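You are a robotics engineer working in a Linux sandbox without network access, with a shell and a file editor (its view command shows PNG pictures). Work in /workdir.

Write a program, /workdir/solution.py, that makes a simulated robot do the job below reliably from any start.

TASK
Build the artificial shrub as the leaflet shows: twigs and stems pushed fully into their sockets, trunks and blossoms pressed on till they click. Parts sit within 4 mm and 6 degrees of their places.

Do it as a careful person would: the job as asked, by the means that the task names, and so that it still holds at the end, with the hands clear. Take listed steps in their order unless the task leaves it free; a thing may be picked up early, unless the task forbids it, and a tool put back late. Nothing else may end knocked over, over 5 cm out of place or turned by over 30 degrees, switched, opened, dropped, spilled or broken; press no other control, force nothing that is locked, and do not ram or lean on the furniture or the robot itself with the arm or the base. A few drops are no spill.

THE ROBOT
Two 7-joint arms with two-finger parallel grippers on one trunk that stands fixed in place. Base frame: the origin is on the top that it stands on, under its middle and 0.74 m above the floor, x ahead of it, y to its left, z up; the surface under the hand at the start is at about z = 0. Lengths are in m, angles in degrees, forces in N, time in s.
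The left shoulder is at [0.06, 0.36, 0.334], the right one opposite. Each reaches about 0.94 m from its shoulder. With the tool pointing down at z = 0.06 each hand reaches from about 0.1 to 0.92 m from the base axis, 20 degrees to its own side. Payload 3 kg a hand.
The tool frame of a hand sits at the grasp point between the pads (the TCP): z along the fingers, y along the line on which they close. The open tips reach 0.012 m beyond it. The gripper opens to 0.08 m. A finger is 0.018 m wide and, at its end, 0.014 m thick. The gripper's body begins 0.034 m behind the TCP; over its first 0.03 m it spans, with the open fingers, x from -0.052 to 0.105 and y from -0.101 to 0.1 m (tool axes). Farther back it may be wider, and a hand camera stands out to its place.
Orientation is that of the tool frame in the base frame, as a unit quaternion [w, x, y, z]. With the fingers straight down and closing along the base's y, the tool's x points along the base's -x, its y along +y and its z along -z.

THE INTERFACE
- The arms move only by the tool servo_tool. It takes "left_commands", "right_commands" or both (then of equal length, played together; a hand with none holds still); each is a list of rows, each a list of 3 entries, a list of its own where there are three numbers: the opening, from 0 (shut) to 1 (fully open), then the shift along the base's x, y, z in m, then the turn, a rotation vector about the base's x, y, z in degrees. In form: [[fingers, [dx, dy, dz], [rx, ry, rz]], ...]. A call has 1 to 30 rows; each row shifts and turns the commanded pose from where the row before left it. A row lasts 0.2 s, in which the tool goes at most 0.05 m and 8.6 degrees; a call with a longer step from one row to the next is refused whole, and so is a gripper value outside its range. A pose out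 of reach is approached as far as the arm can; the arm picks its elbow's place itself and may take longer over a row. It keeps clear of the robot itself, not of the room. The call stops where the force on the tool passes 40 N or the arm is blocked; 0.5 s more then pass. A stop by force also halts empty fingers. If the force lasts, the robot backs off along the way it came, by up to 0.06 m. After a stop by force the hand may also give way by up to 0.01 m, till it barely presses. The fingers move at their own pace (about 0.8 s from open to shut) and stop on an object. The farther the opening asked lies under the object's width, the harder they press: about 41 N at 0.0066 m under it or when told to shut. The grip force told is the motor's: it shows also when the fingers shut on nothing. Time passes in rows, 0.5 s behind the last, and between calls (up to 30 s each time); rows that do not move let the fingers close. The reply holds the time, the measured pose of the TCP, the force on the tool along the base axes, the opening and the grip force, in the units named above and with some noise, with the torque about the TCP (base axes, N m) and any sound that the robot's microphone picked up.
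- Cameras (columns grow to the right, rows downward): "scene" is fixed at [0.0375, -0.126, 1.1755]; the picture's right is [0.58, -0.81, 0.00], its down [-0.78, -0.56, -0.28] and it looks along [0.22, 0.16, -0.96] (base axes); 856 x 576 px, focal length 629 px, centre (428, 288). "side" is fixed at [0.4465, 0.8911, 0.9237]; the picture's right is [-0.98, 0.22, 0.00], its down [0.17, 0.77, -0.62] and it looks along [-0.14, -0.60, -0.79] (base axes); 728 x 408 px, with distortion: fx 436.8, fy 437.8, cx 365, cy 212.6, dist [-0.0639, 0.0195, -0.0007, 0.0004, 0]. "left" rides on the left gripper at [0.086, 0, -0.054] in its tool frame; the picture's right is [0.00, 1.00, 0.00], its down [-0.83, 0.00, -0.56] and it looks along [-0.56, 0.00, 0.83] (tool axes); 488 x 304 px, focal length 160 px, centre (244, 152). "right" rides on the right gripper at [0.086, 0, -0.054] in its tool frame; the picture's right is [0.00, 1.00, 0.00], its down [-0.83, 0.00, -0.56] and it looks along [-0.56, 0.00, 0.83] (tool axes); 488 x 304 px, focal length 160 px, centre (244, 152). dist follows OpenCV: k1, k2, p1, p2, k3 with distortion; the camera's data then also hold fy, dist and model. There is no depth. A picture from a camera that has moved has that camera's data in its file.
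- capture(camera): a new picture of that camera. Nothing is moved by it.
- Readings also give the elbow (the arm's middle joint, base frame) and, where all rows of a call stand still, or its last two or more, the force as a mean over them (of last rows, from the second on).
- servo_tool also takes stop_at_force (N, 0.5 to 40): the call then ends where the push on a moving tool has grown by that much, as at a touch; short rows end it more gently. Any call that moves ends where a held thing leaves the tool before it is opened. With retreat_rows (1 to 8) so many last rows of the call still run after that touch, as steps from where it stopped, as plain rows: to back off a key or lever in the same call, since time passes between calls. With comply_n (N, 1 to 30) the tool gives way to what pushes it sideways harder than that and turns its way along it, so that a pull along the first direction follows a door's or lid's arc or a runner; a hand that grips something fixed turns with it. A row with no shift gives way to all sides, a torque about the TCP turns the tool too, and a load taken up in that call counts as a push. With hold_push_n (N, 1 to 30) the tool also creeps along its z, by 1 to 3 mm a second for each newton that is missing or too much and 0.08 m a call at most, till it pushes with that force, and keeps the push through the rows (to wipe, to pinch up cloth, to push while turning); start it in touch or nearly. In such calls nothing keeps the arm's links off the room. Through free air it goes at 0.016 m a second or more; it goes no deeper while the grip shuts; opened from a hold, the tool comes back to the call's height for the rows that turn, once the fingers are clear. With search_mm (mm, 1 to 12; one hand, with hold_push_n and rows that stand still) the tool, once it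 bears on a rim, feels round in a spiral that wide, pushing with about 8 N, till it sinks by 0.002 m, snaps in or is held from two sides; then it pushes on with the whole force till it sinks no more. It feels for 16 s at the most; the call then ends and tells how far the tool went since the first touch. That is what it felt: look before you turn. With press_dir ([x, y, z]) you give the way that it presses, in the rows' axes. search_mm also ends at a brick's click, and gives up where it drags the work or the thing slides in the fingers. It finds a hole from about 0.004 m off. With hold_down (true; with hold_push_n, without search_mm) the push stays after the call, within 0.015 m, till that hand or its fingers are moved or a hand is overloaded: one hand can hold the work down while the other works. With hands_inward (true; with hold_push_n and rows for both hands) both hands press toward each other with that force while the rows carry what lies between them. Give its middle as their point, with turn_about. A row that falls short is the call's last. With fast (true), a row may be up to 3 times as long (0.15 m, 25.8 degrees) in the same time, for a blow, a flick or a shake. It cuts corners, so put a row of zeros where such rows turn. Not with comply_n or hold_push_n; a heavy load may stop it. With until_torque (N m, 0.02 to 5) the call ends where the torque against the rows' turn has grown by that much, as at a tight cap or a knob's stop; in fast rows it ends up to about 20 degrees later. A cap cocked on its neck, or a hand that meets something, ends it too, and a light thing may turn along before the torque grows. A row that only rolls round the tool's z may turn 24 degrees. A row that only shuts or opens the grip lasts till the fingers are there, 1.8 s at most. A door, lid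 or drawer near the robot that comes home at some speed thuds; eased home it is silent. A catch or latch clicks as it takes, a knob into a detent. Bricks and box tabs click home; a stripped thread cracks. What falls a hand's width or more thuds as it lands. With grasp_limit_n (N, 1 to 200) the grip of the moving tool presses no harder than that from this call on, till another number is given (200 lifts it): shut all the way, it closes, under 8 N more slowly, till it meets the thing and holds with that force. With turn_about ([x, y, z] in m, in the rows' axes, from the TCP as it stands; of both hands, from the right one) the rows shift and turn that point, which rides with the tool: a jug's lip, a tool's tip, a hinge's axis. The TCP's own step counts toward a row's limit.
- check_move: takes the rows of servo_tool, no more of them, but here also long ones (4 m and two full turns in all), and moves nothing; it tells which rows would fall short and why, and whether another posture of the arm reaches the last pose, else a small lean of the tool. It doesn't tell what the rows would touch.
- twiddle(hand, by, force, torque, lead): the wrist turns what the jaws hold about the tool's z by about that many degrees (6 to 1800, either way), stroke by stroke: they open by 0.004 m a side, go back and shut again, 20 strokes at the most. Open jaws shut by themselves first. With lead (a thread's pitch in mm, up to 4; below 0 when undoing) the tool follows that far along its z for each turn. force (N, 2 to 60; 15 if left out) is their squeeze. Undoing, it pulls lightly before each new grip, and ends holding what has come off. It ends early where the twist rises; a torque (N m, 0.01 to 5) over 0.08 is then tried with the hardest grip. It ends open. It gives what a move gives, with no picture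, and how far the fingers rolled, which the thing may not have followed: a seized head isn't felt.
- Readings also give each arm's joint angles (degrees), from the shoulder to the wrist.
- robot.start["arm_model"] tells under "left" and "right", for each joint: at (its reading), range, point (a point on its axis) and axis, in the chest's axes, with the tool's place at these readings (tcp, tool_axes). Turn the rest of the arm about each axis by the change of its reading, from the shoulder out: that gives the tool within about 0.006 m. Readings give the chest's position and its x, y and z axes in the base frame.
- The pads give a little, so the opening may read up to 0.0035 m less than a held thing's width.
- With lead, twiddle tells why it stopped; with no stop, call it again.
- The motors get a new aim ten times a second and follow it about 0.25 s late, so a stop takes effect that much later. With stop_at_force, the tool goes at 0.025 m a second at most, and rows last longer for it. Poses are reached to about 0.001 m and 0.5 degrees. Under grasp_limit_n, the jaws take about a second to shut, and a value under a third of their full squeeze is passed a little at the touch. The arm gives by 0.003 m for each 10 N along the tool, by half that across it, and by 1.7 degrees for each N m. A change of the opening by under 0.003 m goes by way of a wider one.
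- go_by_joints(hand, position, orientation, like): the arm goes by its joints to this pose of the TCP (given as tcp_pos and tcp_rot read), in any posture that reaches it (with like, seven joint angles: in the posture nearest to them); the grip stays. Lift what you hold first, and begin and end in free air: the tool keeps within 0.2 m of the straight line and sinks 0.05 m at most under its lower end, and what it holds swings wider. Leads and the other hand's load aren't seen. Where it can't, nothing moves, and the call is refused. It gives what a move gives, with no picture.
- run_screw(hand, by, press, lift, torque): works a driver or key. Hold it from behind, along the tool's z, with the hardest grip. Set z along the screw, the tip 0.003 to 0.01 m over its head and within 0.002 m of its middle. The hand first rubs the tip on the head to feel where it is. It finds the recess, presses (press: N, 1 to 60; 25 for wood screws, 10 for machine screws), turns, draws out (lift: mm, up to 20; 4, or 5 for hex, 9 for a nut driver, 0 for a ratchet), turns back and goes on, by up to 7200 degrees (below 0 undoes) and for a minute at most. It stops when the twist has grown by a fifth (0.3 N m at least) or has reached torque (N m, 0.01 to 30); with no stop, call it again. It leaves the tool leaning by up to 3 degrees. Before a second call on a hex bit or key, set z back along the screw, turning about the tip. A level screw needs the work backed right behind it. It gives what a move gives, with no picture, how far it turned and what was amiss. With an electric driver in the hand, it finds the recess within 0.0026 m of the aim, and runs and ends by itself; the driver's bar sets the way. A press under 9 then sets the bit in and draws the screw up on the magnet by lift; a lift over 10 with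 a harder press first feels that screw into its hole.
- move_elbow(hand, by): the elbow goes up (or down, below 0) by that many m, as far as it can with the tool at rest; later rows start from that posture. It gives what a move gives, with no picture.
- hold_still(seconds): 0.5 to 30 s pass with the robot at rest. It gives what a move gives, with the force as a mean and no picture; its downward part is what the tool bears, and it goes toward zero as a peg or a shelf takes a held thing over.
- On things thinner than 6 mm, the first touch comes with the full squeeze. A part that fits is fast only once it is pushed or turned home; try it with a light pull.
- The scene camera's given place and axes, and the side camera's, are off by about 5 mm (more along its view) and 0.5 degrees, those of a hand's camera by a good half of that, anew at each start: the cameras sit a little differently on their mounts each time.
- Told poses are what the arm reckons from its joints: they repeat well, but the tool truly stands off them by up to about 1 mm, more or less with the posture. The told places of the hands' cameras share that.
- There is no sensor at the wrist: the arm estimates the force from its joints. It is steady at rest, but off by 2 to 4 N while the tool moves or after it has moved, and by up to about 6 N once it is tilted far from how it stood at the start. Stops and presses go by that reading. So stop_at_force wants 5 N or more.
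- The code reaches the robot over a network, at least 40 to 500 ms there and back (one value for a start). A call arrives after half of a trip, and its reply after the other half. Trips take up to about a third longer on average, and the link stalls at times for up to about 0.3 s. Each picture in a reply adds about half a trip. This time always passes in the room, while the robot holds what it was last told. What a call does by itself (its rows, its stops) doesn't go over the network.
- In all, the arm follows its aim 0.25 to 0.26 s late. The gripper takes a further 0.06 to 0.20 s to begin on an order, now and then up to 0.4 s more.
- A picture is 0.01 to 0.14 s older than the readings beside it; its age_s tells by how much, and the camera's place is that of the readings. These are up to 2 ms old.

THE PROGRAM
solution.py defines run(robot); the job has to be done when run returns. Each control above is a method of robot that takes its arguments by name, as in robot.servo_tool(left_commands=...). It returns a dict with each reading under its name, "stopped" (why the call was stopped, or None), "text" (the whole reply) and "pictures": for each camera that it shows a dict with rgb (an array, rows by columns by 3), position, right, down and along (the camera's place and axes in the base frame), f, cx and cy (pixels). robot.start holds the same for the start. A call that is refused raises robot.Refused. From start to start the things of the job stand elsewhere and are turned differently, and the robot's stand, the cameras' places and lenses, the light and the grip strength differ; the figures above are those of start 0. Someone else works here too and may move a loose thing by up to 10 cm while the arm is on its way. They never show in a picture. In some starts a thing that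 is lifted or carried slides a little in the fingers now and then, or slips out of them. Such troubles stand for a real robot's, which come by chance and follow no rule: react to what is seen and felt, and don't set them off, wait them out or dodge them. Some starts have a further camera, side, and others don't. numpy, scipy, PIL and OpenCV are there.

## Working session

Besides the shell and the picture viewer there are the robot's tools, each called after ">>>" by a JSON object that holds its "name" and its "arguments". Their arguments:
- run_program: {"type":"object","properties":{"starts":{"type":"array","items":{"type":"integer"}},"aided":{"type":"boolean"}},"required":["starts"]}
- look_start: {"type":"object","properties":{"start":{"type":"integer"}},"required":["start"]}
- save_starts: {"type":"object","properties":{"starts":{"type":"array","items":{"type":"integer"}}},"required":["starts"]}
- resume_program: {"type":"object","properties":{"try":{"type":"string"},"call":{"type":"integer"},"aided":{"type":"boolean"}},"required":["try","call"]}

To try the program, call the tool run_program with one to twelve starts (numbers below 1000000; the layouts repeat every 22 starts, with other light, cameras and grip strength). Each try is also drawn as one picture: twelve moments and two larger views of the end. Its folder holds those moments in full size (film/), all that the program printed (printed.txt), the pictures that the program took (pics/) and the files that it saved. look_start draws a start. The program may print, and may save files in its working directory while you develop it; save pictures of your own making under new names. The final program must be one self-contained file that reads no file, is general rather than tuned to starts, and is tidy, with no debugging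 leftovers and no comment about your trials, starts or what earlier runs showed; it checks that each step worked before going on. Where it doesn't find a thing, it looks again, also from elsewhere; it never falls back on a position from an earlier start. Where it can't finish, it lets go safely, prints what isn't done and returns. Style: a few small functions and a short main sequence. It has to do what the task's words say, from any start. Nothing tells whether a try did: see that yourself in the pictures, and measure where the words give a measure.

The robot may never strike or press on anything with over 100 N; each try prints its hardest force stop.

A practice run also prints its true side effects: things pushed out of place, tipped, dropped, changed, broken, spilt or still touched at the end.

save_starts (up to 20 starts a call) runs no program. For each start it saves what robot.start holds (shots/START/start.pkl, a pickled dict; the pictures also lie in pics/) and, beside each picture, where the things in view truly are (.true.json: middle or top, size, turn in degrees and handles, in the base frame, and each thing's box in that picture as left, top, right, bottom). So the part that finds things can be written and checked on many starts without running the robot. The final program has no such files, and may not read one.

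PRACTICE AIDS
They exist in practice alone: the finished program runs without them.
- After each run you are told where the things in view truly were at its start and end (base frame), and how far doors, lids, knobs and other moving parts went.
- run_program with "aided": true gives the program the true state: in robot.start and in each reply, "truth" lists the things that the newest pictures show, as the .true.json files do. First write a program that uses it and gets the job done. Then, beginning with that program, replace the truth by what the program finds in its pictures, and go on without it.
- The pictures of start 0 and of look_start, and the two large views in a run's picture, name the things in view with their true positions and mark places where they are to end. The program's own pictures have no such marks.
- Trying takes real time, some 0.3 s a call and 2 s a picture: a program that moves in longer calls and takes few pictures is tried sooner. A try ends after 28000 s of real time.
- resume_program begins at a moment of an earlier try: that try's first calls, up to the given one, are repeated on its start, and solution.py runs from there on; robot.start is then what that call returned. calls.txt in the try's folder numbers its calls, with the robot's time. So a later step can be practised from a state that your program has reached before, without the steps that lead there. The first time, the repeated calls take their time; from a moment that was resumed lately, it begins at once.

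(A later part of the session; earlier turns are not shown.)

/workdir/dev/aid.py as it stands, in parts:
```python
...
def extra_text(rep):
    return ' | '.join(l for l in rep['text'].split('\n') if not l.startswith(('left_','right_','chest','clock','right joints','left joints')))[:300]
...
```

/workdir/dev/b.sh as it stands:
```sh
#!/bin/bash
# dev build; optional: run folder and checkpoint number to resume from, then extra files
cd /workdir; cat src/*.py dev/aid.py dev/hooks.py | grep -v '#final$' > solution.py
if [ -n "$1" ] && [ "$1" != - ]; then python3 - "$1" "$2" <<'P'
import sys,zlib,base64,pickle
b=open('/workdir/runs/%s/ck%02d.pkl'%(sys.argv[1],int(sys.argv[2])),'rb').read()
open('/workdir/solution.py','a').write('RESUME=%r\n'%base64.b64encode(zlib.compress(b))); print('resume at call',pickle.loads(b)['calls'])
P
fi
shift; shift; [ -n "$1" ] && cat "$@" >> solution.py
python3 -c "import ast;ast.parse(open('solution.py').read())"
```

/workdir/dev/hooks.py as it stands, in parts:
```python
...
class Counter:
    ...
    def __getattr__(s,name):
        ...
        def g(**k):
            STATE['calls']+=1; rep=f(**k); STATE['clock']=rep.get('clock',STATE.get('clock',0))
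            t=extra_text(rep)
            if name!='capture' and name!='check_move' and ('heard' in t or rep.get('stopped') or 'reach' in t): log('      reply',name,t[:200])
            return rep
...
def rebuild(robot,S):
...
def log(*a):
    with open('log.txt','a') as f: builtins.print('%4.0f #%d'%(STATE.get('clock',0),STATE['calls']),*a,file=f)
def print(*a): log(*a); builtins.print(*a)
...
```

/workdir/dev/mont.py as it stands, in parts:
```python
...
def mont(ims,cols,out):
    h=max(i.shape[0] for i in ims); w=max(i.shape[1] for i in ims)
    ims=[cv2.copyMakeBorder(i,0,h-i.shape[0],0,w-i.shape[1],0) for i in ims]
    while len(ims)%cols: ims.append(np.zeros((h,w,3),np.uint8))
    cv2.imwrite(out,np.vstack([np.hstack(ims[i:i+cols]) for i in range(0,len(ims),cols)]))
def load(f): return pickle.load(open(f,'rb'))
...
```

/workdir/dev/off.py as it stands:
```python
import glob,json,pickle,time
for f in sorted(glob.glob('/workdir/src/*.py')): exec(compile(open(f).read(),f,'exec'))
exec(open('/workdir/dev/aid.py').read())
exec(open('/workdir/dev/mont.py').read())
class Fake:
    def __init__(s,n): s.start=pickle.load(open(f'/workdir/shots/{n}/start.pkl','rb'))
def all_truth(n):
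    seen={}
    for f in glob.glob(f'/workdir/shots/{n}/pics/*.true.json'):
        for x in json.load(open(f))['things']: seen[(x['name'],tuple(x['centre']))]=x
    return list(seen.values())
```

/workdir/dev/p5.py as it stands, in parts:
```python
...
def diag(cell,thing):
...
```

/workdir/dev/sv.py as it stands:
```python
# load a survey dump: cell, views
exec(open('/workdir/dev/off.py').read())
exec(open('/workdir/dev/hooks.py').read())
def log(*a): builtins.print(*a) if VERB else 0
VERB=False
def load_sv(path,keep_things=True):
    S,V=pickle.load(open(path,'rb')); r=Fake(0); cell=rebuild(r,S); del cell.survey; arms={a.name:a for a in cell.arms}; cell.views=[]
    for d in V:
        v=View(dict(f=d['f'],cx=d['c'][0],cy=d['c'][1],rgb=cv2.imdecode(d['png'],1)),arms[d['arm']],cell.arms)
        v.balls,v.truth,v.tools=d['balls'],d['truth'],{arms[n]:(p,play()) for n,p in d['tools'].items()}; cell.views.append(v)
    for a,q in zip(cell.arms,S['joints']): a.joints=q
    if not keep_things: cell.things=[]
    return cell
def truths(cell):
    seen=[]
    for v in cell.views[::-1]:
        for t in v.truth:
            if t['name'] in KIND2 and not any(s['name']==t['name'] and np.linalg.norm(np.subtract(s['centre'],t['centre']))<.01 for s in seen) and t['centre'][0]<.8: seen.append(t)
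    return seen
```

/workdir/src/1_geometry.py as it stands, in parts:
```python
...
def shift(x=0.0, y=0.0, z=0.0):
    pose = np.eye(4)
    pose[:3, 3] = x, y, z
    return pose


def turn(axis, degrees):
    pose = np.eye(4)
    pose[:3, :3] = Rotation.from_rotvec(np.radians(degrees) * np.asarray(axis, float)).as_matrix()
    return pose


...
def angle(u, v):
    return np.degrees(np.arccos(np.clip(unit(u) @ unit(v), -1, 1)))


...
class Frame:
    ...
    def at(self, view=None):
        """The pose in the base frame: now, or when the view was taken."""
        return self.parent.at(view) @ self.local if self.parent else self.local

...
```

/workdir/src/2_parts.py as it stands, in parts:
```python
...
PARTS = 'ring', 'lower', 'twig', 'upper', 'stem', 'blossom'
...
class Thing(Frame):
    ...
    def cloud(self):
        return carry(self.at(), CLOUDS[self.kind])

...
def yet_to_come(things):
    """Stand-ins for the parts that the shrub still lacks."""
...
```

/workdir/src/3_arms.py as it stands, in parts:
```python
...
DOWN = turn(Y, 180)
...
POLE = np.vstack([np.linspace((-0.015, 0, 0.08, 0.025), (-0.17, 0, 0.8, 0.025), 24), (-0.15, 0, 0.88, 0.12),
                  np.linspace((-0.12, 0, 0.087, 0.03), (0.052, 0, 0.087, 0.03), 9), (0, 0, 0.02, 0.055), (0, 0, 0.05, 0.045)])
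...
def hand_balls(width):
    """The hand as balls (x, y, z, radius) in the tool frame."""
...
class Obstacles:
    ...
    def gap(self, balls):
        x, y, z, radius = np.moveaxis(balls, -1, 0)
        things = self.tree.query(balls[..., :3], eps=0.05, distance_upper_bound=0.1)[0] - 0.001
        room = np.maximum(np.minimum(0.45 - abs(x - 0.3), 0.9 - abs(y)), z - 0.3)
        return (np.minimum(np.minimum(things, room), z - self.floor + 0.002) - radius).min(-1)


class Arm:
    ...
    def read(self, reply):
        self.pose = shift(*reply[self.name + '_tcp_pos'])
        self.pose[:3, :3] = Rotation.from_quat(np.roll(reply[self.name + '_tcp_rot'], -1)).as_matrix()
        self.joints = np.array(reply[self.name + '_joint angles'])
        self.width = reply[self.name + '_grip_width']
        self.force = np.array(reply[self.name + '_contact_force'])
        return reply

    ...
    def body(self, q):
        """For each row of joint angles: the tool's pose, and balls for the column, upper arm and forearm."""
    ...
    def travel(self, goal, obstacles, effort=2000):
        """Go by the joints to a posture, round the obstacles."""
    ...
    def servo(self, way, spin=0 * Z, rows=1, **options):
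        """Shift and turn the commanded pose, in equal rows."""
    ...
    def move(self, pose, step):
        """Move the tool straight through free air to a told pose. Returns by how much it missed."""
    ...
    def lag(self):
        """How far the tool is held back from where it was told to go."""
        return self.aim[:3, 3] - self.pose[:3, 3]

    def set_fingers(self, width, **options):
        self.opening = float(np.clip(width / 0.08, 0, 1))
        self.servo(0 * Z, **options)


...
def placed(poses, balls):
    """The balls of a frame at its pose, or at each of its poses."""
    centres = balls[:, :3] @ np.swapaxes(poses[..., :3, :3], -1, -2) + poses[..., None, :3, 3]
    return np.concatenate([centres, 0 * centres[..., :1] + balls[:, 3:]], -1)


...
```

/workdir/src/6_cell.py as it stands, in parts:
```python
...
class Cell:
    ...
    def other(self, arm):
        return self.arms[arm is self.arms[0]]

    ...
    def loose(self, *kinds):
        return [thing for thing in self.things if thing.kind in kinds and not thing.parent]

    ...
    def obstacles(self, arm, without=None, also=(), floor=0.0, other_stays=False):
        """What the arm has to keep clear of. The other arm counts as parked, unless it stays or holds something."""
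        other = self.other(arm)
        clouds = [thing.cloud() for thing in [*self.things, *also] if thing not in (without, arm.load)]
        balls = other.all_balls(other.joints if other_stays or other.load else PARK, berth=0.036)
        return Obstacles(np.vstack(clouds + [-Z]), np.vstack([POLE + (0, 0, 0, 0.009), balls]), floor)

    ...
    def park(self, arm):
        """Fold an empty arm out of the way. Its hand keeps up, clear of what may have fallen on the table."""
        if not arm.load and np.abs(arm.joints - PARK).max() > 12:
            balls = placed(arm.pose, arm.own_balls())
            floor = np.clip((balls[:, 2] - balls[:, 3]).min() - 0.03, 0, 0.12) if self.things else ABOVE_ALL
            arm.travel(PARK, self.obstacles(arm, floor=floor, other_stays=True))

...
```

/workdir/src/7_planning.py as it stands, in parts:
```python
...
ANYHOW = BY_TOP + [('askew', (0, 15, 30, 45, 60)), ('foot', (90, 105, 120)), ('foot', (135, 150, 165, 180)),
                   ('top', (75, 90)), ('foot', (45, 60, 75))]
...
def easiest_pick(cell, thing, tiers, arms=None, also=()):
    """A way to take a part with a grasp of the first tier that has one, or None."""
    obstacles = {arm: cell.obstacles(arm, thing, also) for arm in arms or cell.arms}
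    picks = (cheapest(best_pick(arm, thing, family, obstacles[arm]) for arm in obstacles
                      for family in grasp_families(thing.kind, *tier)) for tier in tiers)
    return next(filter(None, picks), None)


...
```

```bash
cd /workdir; grep -h "#28[0-3] \|#61[2-8] " runs/037_start26/log.txt | cut -c1-250; echo; grep "#61[2-9] \|#62[0-2] " runs/037_start50/log.txt | cut -c1-250; grep "#33[2-6] " runs/037_start50/log.txt | cut -c1-200; sed -n '278,282p' runs/037_start26/calls.txt;  sed -n '612,618p' runs/037_start50/calls.txt; for s in 26 50 52 55 58; do echo $s; cat runs/037_start$s/calls.txt | awk '$4=="capture"{n++; print $1":"n}' | grep -E "^(279|336|382|615|611|460|463|422):" | tr '\n' ' '; done; ls runs/037_start50/pics | sed -n '1,8p'
```

```text
 395 #280       reply go_by_joints heard: thud | stopped (left hand): the held thing left the tool; the commanded pose is now the measured one
 395 #280 Setback: the left arm was stopped.
 831 #613     settle blossom [0.45 0.46 0.45 0.43 0.46]
 831 #613        loose blossom err [ 0.1 -0.8 -0.5] tilt 0/0 | 
 834 #616     settle blossom [0.36 0.41 0.4  0.4  0.38]
 834 #616        loose blossom err [ 0.2 -0.9 -0.3] tilt 0/0 | 
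 836 #617   width 0.044 F [-0.7 -1.9  0.6]

 896 #612   width 0.0095 F [ 1.6 -0.8 -1.9]
 898 #615 Setback: the stem is not in the fingers as it was.
 899 #616       reply servo_tool stopped in row 1 (right hand): the held thing left the tool; the commanded pose is now the measured one
 899 #616 Setback: the right arm was stopped.
 464 #336     settle upper [0.21 0.22 0.22 0.22 0.21]
 464 #336 Setback: the upper is not where it was.
278 392.1 s servo_tool
279 392.3 s capture
280 394.7 s go_by_joints
281 395.6 s servo_tool
282 397.0 s servo_tool
612 898.3 s servo_tool
613 898.4 s capture
614 899.2 s servo_tool
615 900.1 s servo_tool
616 901.3 s servo_tool
617 903.1 s go_by_joints
618 905.6 s go_by_joints
26
279:68 460:114 50
422:111 52
336:79 611:148 615:150 55
58
422:97 463:111 615:154 000_left.json
000_left.png
000_right.json
000_right.png
000_scene.json
000_scene.png
000_side.json
000_side.png
```

```bash
cd /workdir; ls runs/037_start50/pics | grep png | sed -n '78,86p' | tr '\n' ' '; python3 - <<'P'
import cv2,numpy as np,glob
exec(open('/workdir/dev/mont.py').read())
ims=[]
for s,call in ((50,336),(50,382),(52,460),(55,463),(58,422),(54,560),(54,563),(54,93)):
    calls=[l.split() for l in open(f'runs/037_start{s}/calls.txt')]
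    L=open(f'runs/037_start{s}/log.txt').read()
    ref=sum(1 for l in L.split('\n') if 'refused' in l and int(l.split()[1][1:])<=call)
    n=sum(1 for c in calls[:call-ref] if c[3]=='capture')
    fs=sorted(f for f in glob.glob(f'runs/037_start{s}/pics/*.png') if '000_' not in f)
    print(s,call,ref,calls[call-ref-1],fs[n-1])
    im=cv2.imread(fs[n-1]); ims.append(cv2.resize((255*(im/255.)**.7).astype(np.uint8),None,fx=1.5,fy=1.5))
mont(ims,2,'tmp/a.jpg')
P
```

```text
354_right.png 356_right.png 358_right.png 369_right.png 375_right.png 382_left.png 385_left.png 388_left.png 390_left.png 50 336 2 ['334', '463.6', 's', 'capture'] runs/037_start50/pics/375_right.png
50 382 2 ['380', '543.5', 's', 'capture'] runs/037_start50/pics/424_right.png
52 460 2 ['458', '608.8', 's', 'capture'] runs/037_start52/pics/504_left.png
55 463 4 ['459', '572.4', 's', 'capture'] runs/037_start55/pics/507_left.png
58 422 0 ['422', '627.3', 's', 'capture'] runs/037_start58/pics/466_left.png
54 560 0 ['560', '744.6', 's', 'capture'] runs/037_start54/pics/607_left.png
54 563 0 ['563', '747.1', 's', 'capture'] runs/037_start54/pics/610_left.png
54 93 0 ['93', '142.0', 's', 'capture'] runs/037_start54/pics/111_left.png
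```

View /workdir/tmp/a.jpg

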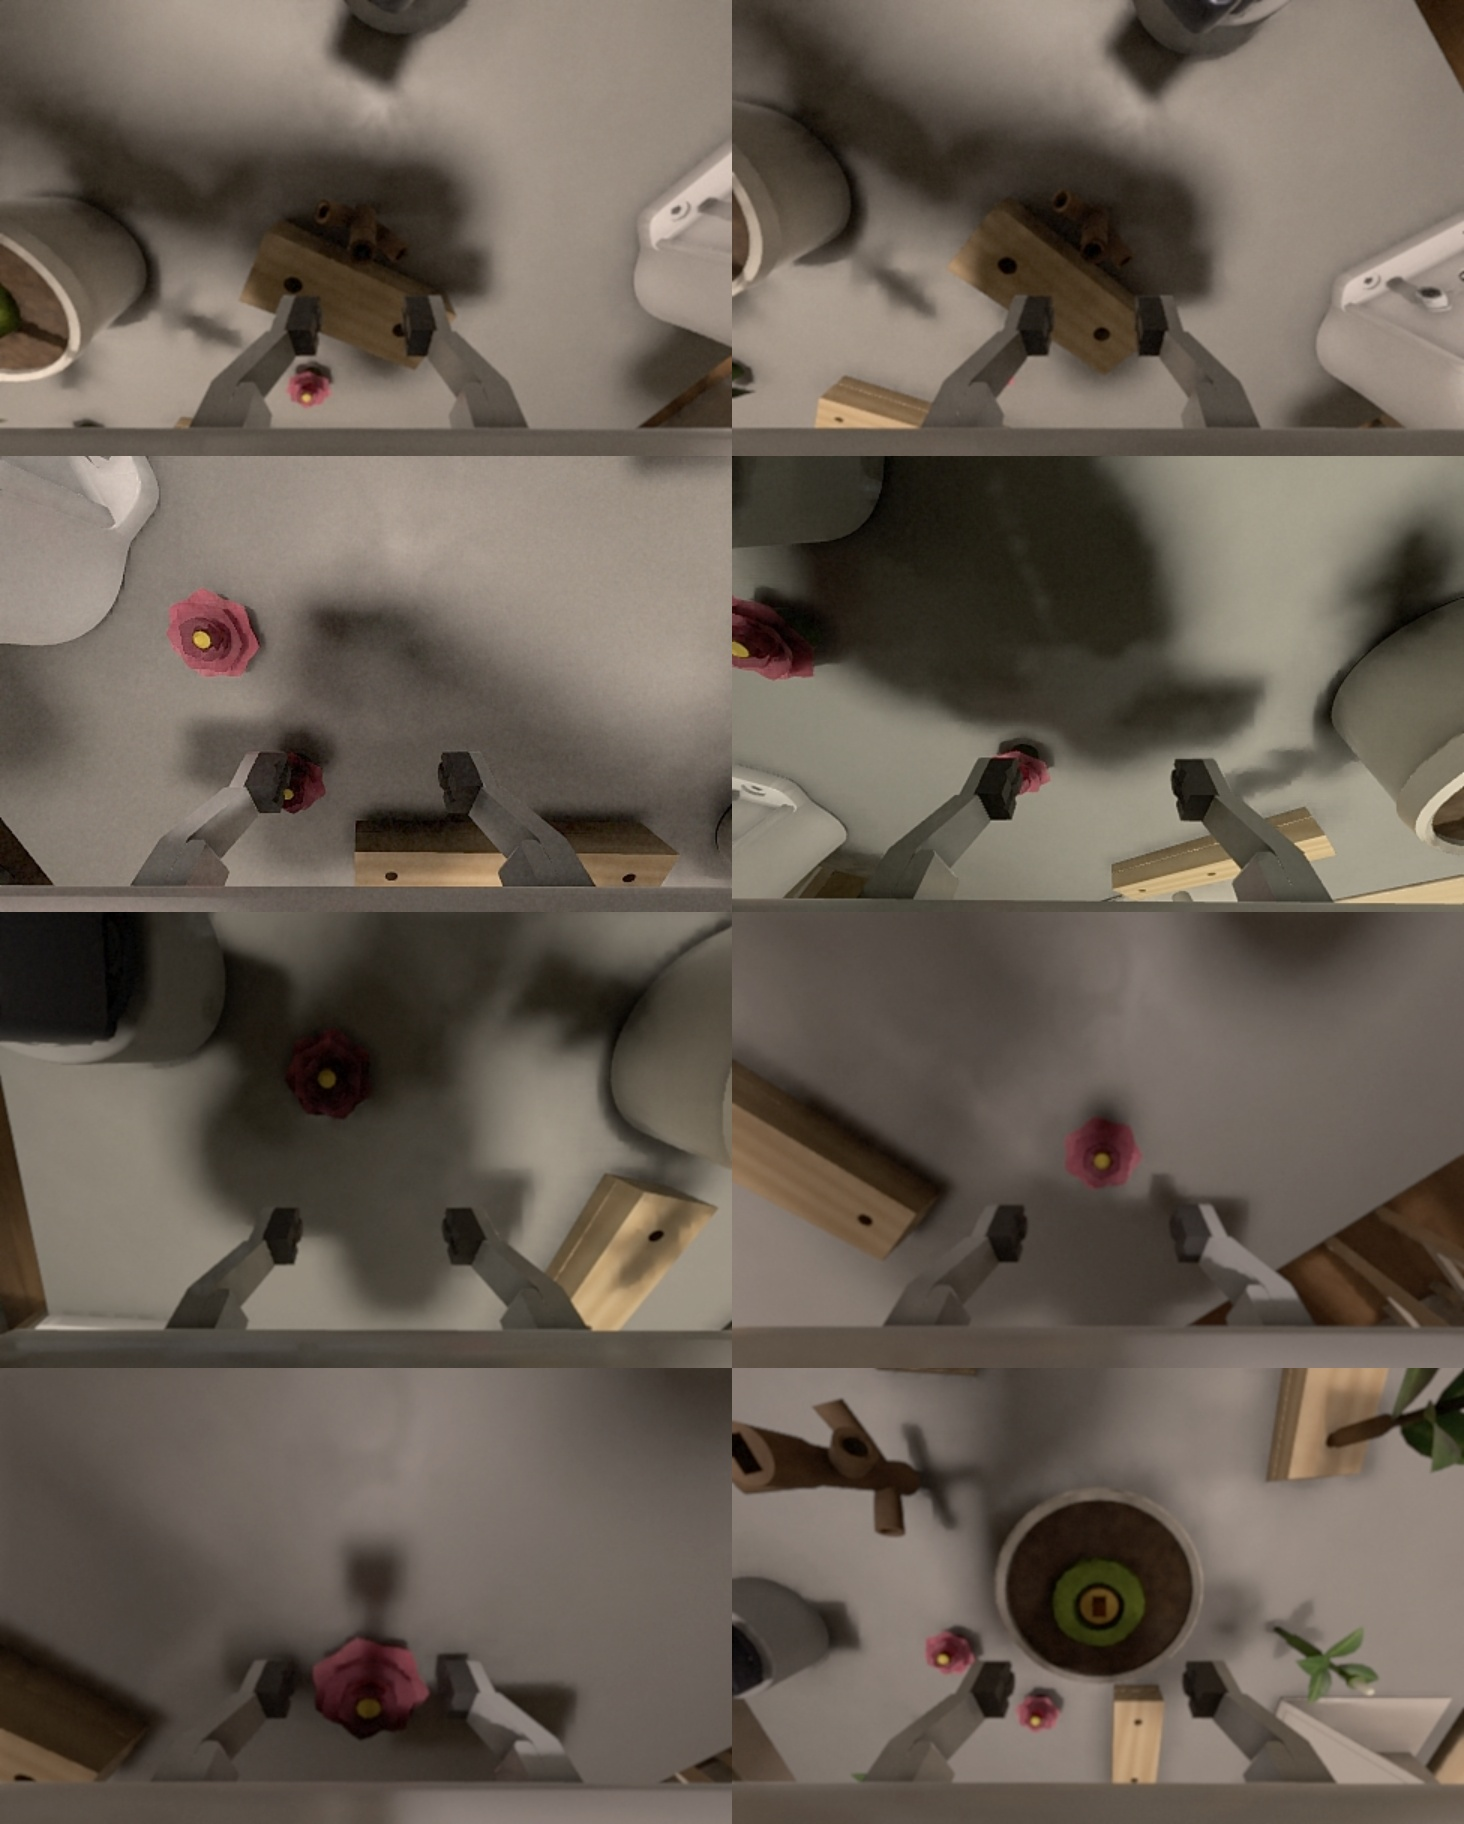

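```bash
cd /workdir; export OMP_NUM_THREADS=1 OPENBLAS_NUM_THREADS=1; grep "CHECKPOINT\|PICK" runs/037_start59/log.txt | sed -n '1,8p;26,34p' | cut -c1-120; cat > dev/ck.py <<'P'
exec(open('/workdir/dev/sv.py').read())
def load_ck(run,n):
    S=pickle.load(open('/workdir/runs/%s/ck%02d.pkl'%(run,n),'rb')); cell=rebuild(Fake(0),S)
    for a,q in zip(cell.arms,S['joints']): a.joints=q; a.aim=a.pose=a.body(q)[0][0]
    return cell
def topview(cell,out,extra=()):
    im=np.full((800,1500,3),255,np.uint8); px=lambda p:(int(750-p[1]*1000),int(720-p[0]*1000))
    for t in cell.things:
        for p in t.cloud()[::2]: cv2.circle(im,px(p),1,(int(p[2]*900),0,0) if t.kind not in PARTS else (0,int(min(255,p[2]*900)),120),-1)
    for b in [b for a in cell.arms for b in a.body(a.joints)[1][0][:6]]+list(POLE[-11:])+list(extra): cv2.circle(im,px(b),int(b[3]*1000),(150,150,150),1)
    cv2.imwrite(out,im)
def desc(pk):
    if not pk: return None
    g=pk.grasp.pose; T=pk.thing.at()@g
    return '%s %s h%.0f tilt%.0f z%s cost %.1f q%s'%(pk.thing.kind,pk.arm.name,g[2,3]*1000,angle(g[:3,2],-Z),T[:3,2].round(2),pk.cost,pk.posture.round())
P
cat > tmp/t2.py <<'P'
exec(open('/workdir/dev/ck.py').read())
print=builtins.print
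for n in (3,14):
    c=load_ck('037_start59',n); t=min(c.loose('blossom'),key=lambda t:np.linalg.norm(t.at()[:2,3]-(.184,-.271))); print(n,t.at()[:3,3],len(c.loose(*PARTS)))
    ghosts = [Thing(ghost.kind, ghost.at() @ turn(Z, spin) @ np.diag((1.2, 1.2, 1.1, 1))) for ghost in yet_to_come(c.things) for spin in (0, 45, 90)]
    for tier in ANYHOW: print(tier,desc(easiest_pick(c,t,[tier])),'| ghosts',desc(easiest_pick(c,t,[tier],also=ghosts)))
topview(c,'tmp/a.jpg')
P
python3 tmp/t2.py
```

```text
 105 #66 CHECKPOINT 1 call 66
 105 #66 PICK ring [ 0.276 -0.51   0.   ] right tilt -15 h 18 cost 1.5 [ 0. -0.  1.]
 155 #104 CHECKPOINT 2 call 104
 155 #104 PICK lower [ 0.164 -0.044  0.   ] left tilt 0 h 95 cost -0.3 [ 0. -0.  1.]
 193 #137 CHECKPOINT 3 call 137
 193 #137 PICK twig [ 0.446 -0.186  0.   ] left tilt 0 h 133 cost -0.3 None
 215 #154 PICK stem [ 0.359 -0.302  0.011] left tilt 0 h 81 cost -0.2 None
 240 #173 PICK blossom [ 0.205 -0.162  0.   ] left tilt -15 h 19 cost 0.4 None
 585 #477 CHECKPOINT 12 call 477
 585 #477 PICK blossom [ 0.179 -0.476 -0.   ] right tilt -30 h 19 cost 1.4 [0.  0.8 0.6]
 623 #513 CHECKPOINT 13 call 513
 683 #559 CHECKPOINT 14 call 559
 736 #600 CHECKPOINT 15 call 600
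 788 #640 CHECKPOINT 16 call 640
 842 #682 CHECKPOINT 17 call 682
 902 #723 CHECKPOINT 18 call 723
 960 #766 CHECKPOINT 19 call 766
3 [ 0.1832 -0.2711  0.    ] 11
('top', (0, 15)) None | ghosts None
('top', (30,)) None | ghosts None
('top', (45,)) None | ghosts None
('top', (60,)) None | ghosts None
('askew', (0, 15, 30, 45, 60)) None | ghosts None
('foot', (90, 105, 120)) None | ghosts None
('foot', (135, 150, 165, 180)) None | ghosts None
('top', (75, 90)) None | ghosts None
('foot', (45, 60, 75)) None | ghosts None
14 [ 0.1836 -0.2709 -0.    ] 1
('top', (0, 15)) None | ghosts None
('top', (30,)) None | ghosts None
('top', (45,)) None | ghosts None
('top', (60,)) None | ghosts None
('askew', (0, 15, 30, 45, 60)) None | ghosts None
('foot', (90, 105, 120)) None | ghosts None
('foot', (135, 150, 165, 180)) None | ghosts None
('top', (75, 90)) None | ghosts None
('foot', (45, 60, 75)) None | ghosts None
```

View /workdir/tmp/a.jpg

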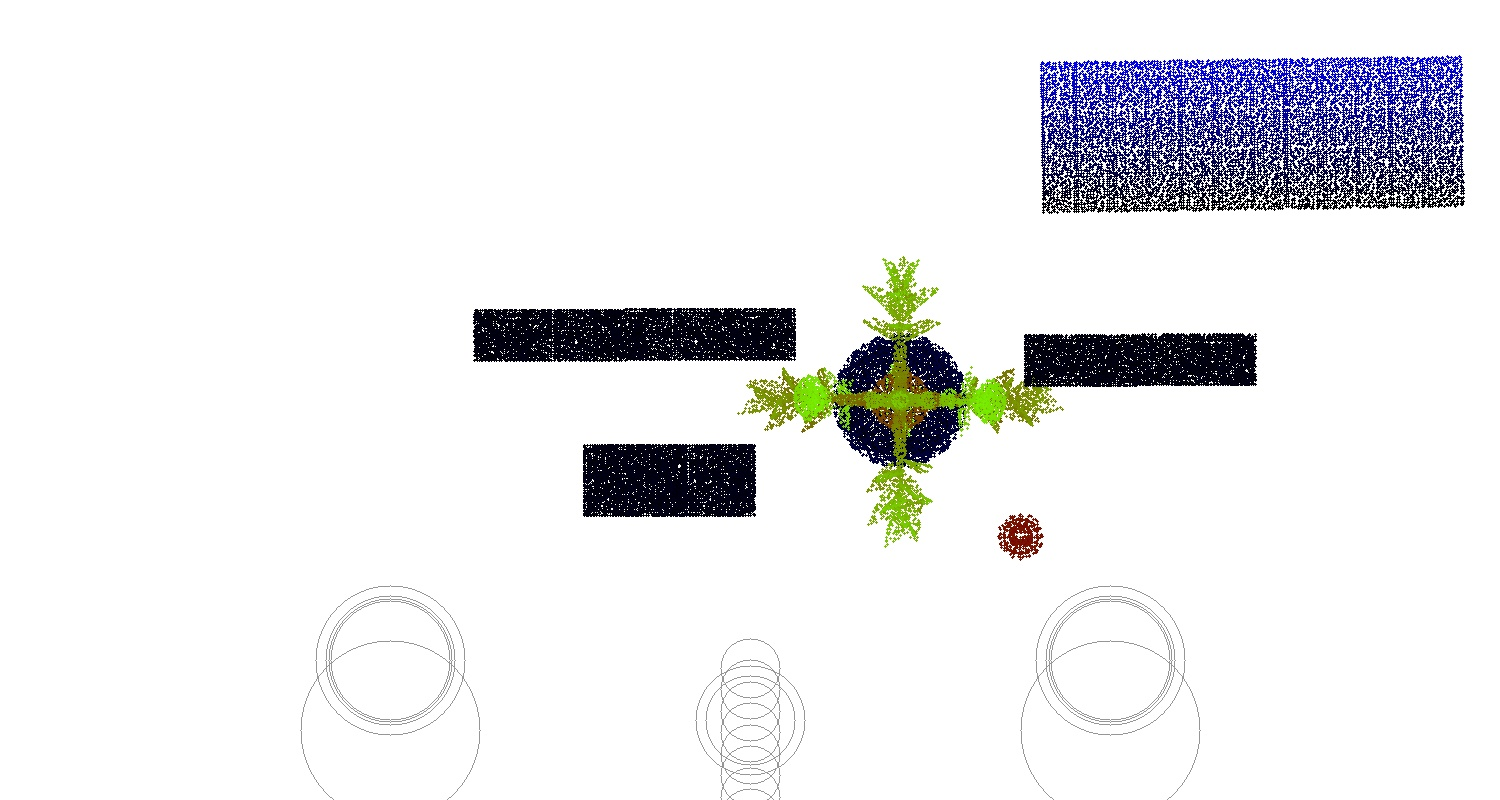

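```bash
cd /workdir; export OMP_NUM_THREADS=1 OPENBLAS_NUM_THREADS=1; cat > dev/e40.py <<'P'

def build(cell):
    g=np.random.default_rng(1); data=[]; t0=time.time()
    for a in cell.arms: cell.park(a)
    for trial in range(240):
        arm=cell.arms[trial//120]; other=cell.other(arm)
        try:
            cell.park(other); obs=cell.obstacles(arm); own=trial%120<70; foot=(arm if own else other).shoulder*(1,1,0)
            w=g.choice((.03,.064)); arm.set_fingers(w); balls=hand_balls(w); plan=None
            for _ in range(400):
                d=turn(Z,g.uniform(-110,110))[:3,0]; z=g.choice((.022,.022,.05,.09,.13))
                R=turn(Z,g.uniform(0,360))@DOWN@turn(Y,g.choice((0,15,-15,30,-30,45,-45,60,-60)))
                for r in np.arange(.1,.24,.02):
                    T=shift(*(foot+r*d+z*Z))@R; plan=arm.plan([T],balls,obs,.003)
                    if plan: break
                if plan and r>.1 and obs.gap(placed(np.array([shift(*-d*s)@T for s in (.03,.06)]),balls)).min()>.002: break
                plan=None
            if not plan: continue
            arm.travel(plan.posture,obs,300); q0=arm.joints; back=arm.pose
            rep=arm.servo(-d*.07,rows=7,**{}) ; txt=extra_text(rep)
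            data.append(dict(arm=arm.name,own=own,q0=q0,q=arm.joints,qo=other.joints,pose=arm.pose,w=arm.width,txt=txt,short=arm.lag(),force=arm.force))
            log(trial,arm.name,own,(arm.lag()*1000).round(),txt[60:170]); pickle.dump(data,open('data.pkl','wb'))
            arm.aim=arm.pose; arm.move(back,.02)
        except Trouble as t: log('T',t,arm.joints,arm.force); arm.aim=arm.pose
def stand_clear(cell): pass
P
bash dev/b.sh 037_start49 13 dev/e40.py; grep -c refused runs/037_start49/log.txt; grep "CHECKPOINT 13\|refused" runs/037_start49/log.txt | cut -c1-60; sed -n '495,515p' runs/037_start49/calls.txt | tr '\n' ';'
```

```text
resume at call 499
1
 257 #164 refused [-69.2  34.7  93.3 137.6 -49.8  68.5 -16.8
 698 #499 CHECKPOINT 13 call 499
495 695.4 s servo_tool;496 696.5 s servo_tool;497 698.0 s servo_tool;498 698.2 s capture;499 699.7 s servo_tool;500 702.5 s go_by_joints;501 705.2 s go_by_joints;502 707.6 s go_by_joints;503 709.2 s go_by_joints;504 710.4 s go_by_joints;505 710.6 s capture;506 711.9 s servo_tool;507 713.4 s servo_tool;508 713.5 s capture;509 715.5 s servo_tool;510 716.5 s servo_tool;511 718.6 s servo_tool;512 718.8 s capture;513 720.4 s go_by_joints;514 722.4 s go_by_joints;515 723.9 s go_by_joints;
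```

```bash
cd /workdir; sed -i "s/STATE\['calls'\]+=1; rep=f(\*\*k);/rep=f(**k); STATE['calls']+=1;/" dev/hooks.py; grep -n "rep=f" dev/hooks.py | cut -c1-120; bash dev/b.sh 037_start49 13 dev/e40.py
```

```text
10:            rep=f(**k); STATE['calls']+=1; STATE['clock']=rep.get('clock',STATE.get('clock',0))
resume at call 499
```

>>> {"name": "resume_program", "arguments": {"try": "037_start49", "call": 498, "aided": true}}

```text
start 49: the program ran to its end; ended at 3418 s after 1863 calls; force stops 2, the hardest at 52 N; side effects: none; picture: runs/038_start49/film.png
truly, at the start (base frame, m): green moss ring middle [0.277, -0.307, 0.008], turned -89.0 degrees; leafy twig middle [0.415, 0.569, 0.076], turned 68.0 degrees; leafy twig middle [0.369, 0.363, 0.086], turned -46.0 degrees; leafy twig middle [0.475, 0.239, 0.076], turned -164.0 degrees; leafy twig middle [0.257, 0.505, 0.076], turned -69.0 degrees; flower stem middle [0.491, 0.012, 0.045], turned 15.0 degrees; flower stem middle [0.131, -0.13, 0.045], turned 177.0 degrees; flower stem middle [0.394, -0.31, 0.045], turned -150.0 degrees; long lower trunk middle [0.176, 0.23, 0.053], turned -152.0 degrees; short upper trunk middle [0.142, 0.046, 0.04], turned -143.0 degrees; pink camellia blossom middle [0.166, -0.252, 0.015], turned -59.0 degrees; pink camellia blossom middle [0.246, -0.067, 0.015], turned 114.0 degrees; pink camellia blossom middle [0.449, -0.13, 0.015], turned 89.0 degrees; leaflet middle [0.622, -0.275, 0.133], turned -89.0 degrees; stem block middle [0.364, -0.181, 0.013], turned -90.0 degrees; weighted white planter middle [0.32, 0.05, 0.04], turned -90.0 degrees
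truly, at the end (base frame, m): green moss ring middle [0.314, 0.058, 0.074], turned -91.0 degrees; leafy twig middle [0.309, -0.028, 0.136], turned -179.0 degrees; leafy twig middle [0.236, 0.061, 0.179], turned 109.0 degrees; leafy twig middle [0.319, 0.144, 0.136], turned -19.0 degrees; leafy twig middle [0.391, 0.054, 0.179], turned 81.0 degrees; flower stem middle [0.317, 0.107, 0.214], turned -12.0 degrees; flower stem middle [0.31, 0.009, 0.214], turned -177.0 degrees; flower stem middle [0.314, 0.058, 0.253], turned 141.0 degrees; long lower trunk middle [0.314, 0.058, 0.111], turned -93.0 degrees; short upper trunk middle [0.314, 0.058, 0.188], turned 86.0 degrees; pink camellia blossom middle [0.314, 0.058, 0.303], turned -91.0 degrees; pink camellia blossom middle [0.246, -0.067, 0.015], turned 114.0 degrees; pink camellia blossom middle [0.321, 0.145, 0.246], turned -11.0 degrees; trunk block middle [0.236, 0.3, 0.015], turned -84.0 degrees; twig block middle [0.368, 0.317, 0.013], turned -91.0 degrees; weighted white planter middle [0.314, 0.058, 0.04], turned -94.0 degrees
Not put on: blossom.
```

```bash
cd /workdir; ls; ls src dev runs | head -150; wc -l src/*
```

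```text
dev
old
pics
runs
shots
solution.py
src
start0
tmp
dev:
aid.py
b.sh
build.sh
cell.py
cell2.py
ck.py
col.py
data1.py
data2.py
drop0.py
e1.py
e10.py
e11.py
e12.py
e2.py
e20.py
e21.py
e22.py
e23.py
e3.py
e30.py
e4.py
e40.py
e5.py
e6.py
e7.py
e8.py
e9.py
f1.py
f2.py
f3.py
final.sh
geo.json
geo.py
geo1.json
gt.py
hooks.py
kin0.py
layouts.pkl
lib0.py
ly.py
mklay.py
mont.py
off.py
p1.py
p2.py
p3.py
p4.py
p5.py
show.py
sim.py
slot.py
sv.py
util.py
v1.py
vis.py

runs:
003_start20
004_start0
005_start0
005_start21
005_start7
006_start15
007_start15
008_start15
009_start15
010_start15
011_start15
012_start15
013_start15
014_start15
015_start15
016_start15
017_start15
018_start15
019_start15
020_start0
021_start20
021_start7
022_start11
022_start13
022_start17
022_start2
022_start28
022_start29
022_start3
022_start8
023_start1
023_start4
024_start4
024_start9
025_start10
025_start12
025_start4
025_start9
026_start10
026_start17
026_start5
026_start9
027_start9
028_start9
029_start9
030_start0
030_start1
030_start2
030_start3
031_start4
032_start0
032_start20
032_start6
032_start7
033_start26
033_start34
033_start38
033_start42
034_start34
035_start34
036_start44
036_start45
036_start46
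036_start47
036_start48
036_start49
036_start50
036_start51
036_start52
036_start53
036_start54
036_start55
037_start26
037_start38
037_start44
037_start49
037_start50
037_start52
037_start54
037_start55
037_start56
037_start57
037_start58
037_start59
038_start49

src:
1_geometry.py
2_parts.py
3_arms.py
4_vision.py
  130 src/1_geometry.py
  112 src/2_parts.py
  357 src/3_arms.py
  215 src/4_vision.py
  178 src/5_finding.py
  176 src/6_cell.py
  156 src/7_planning.py
  280 src/8_job.py
 1604 total
```

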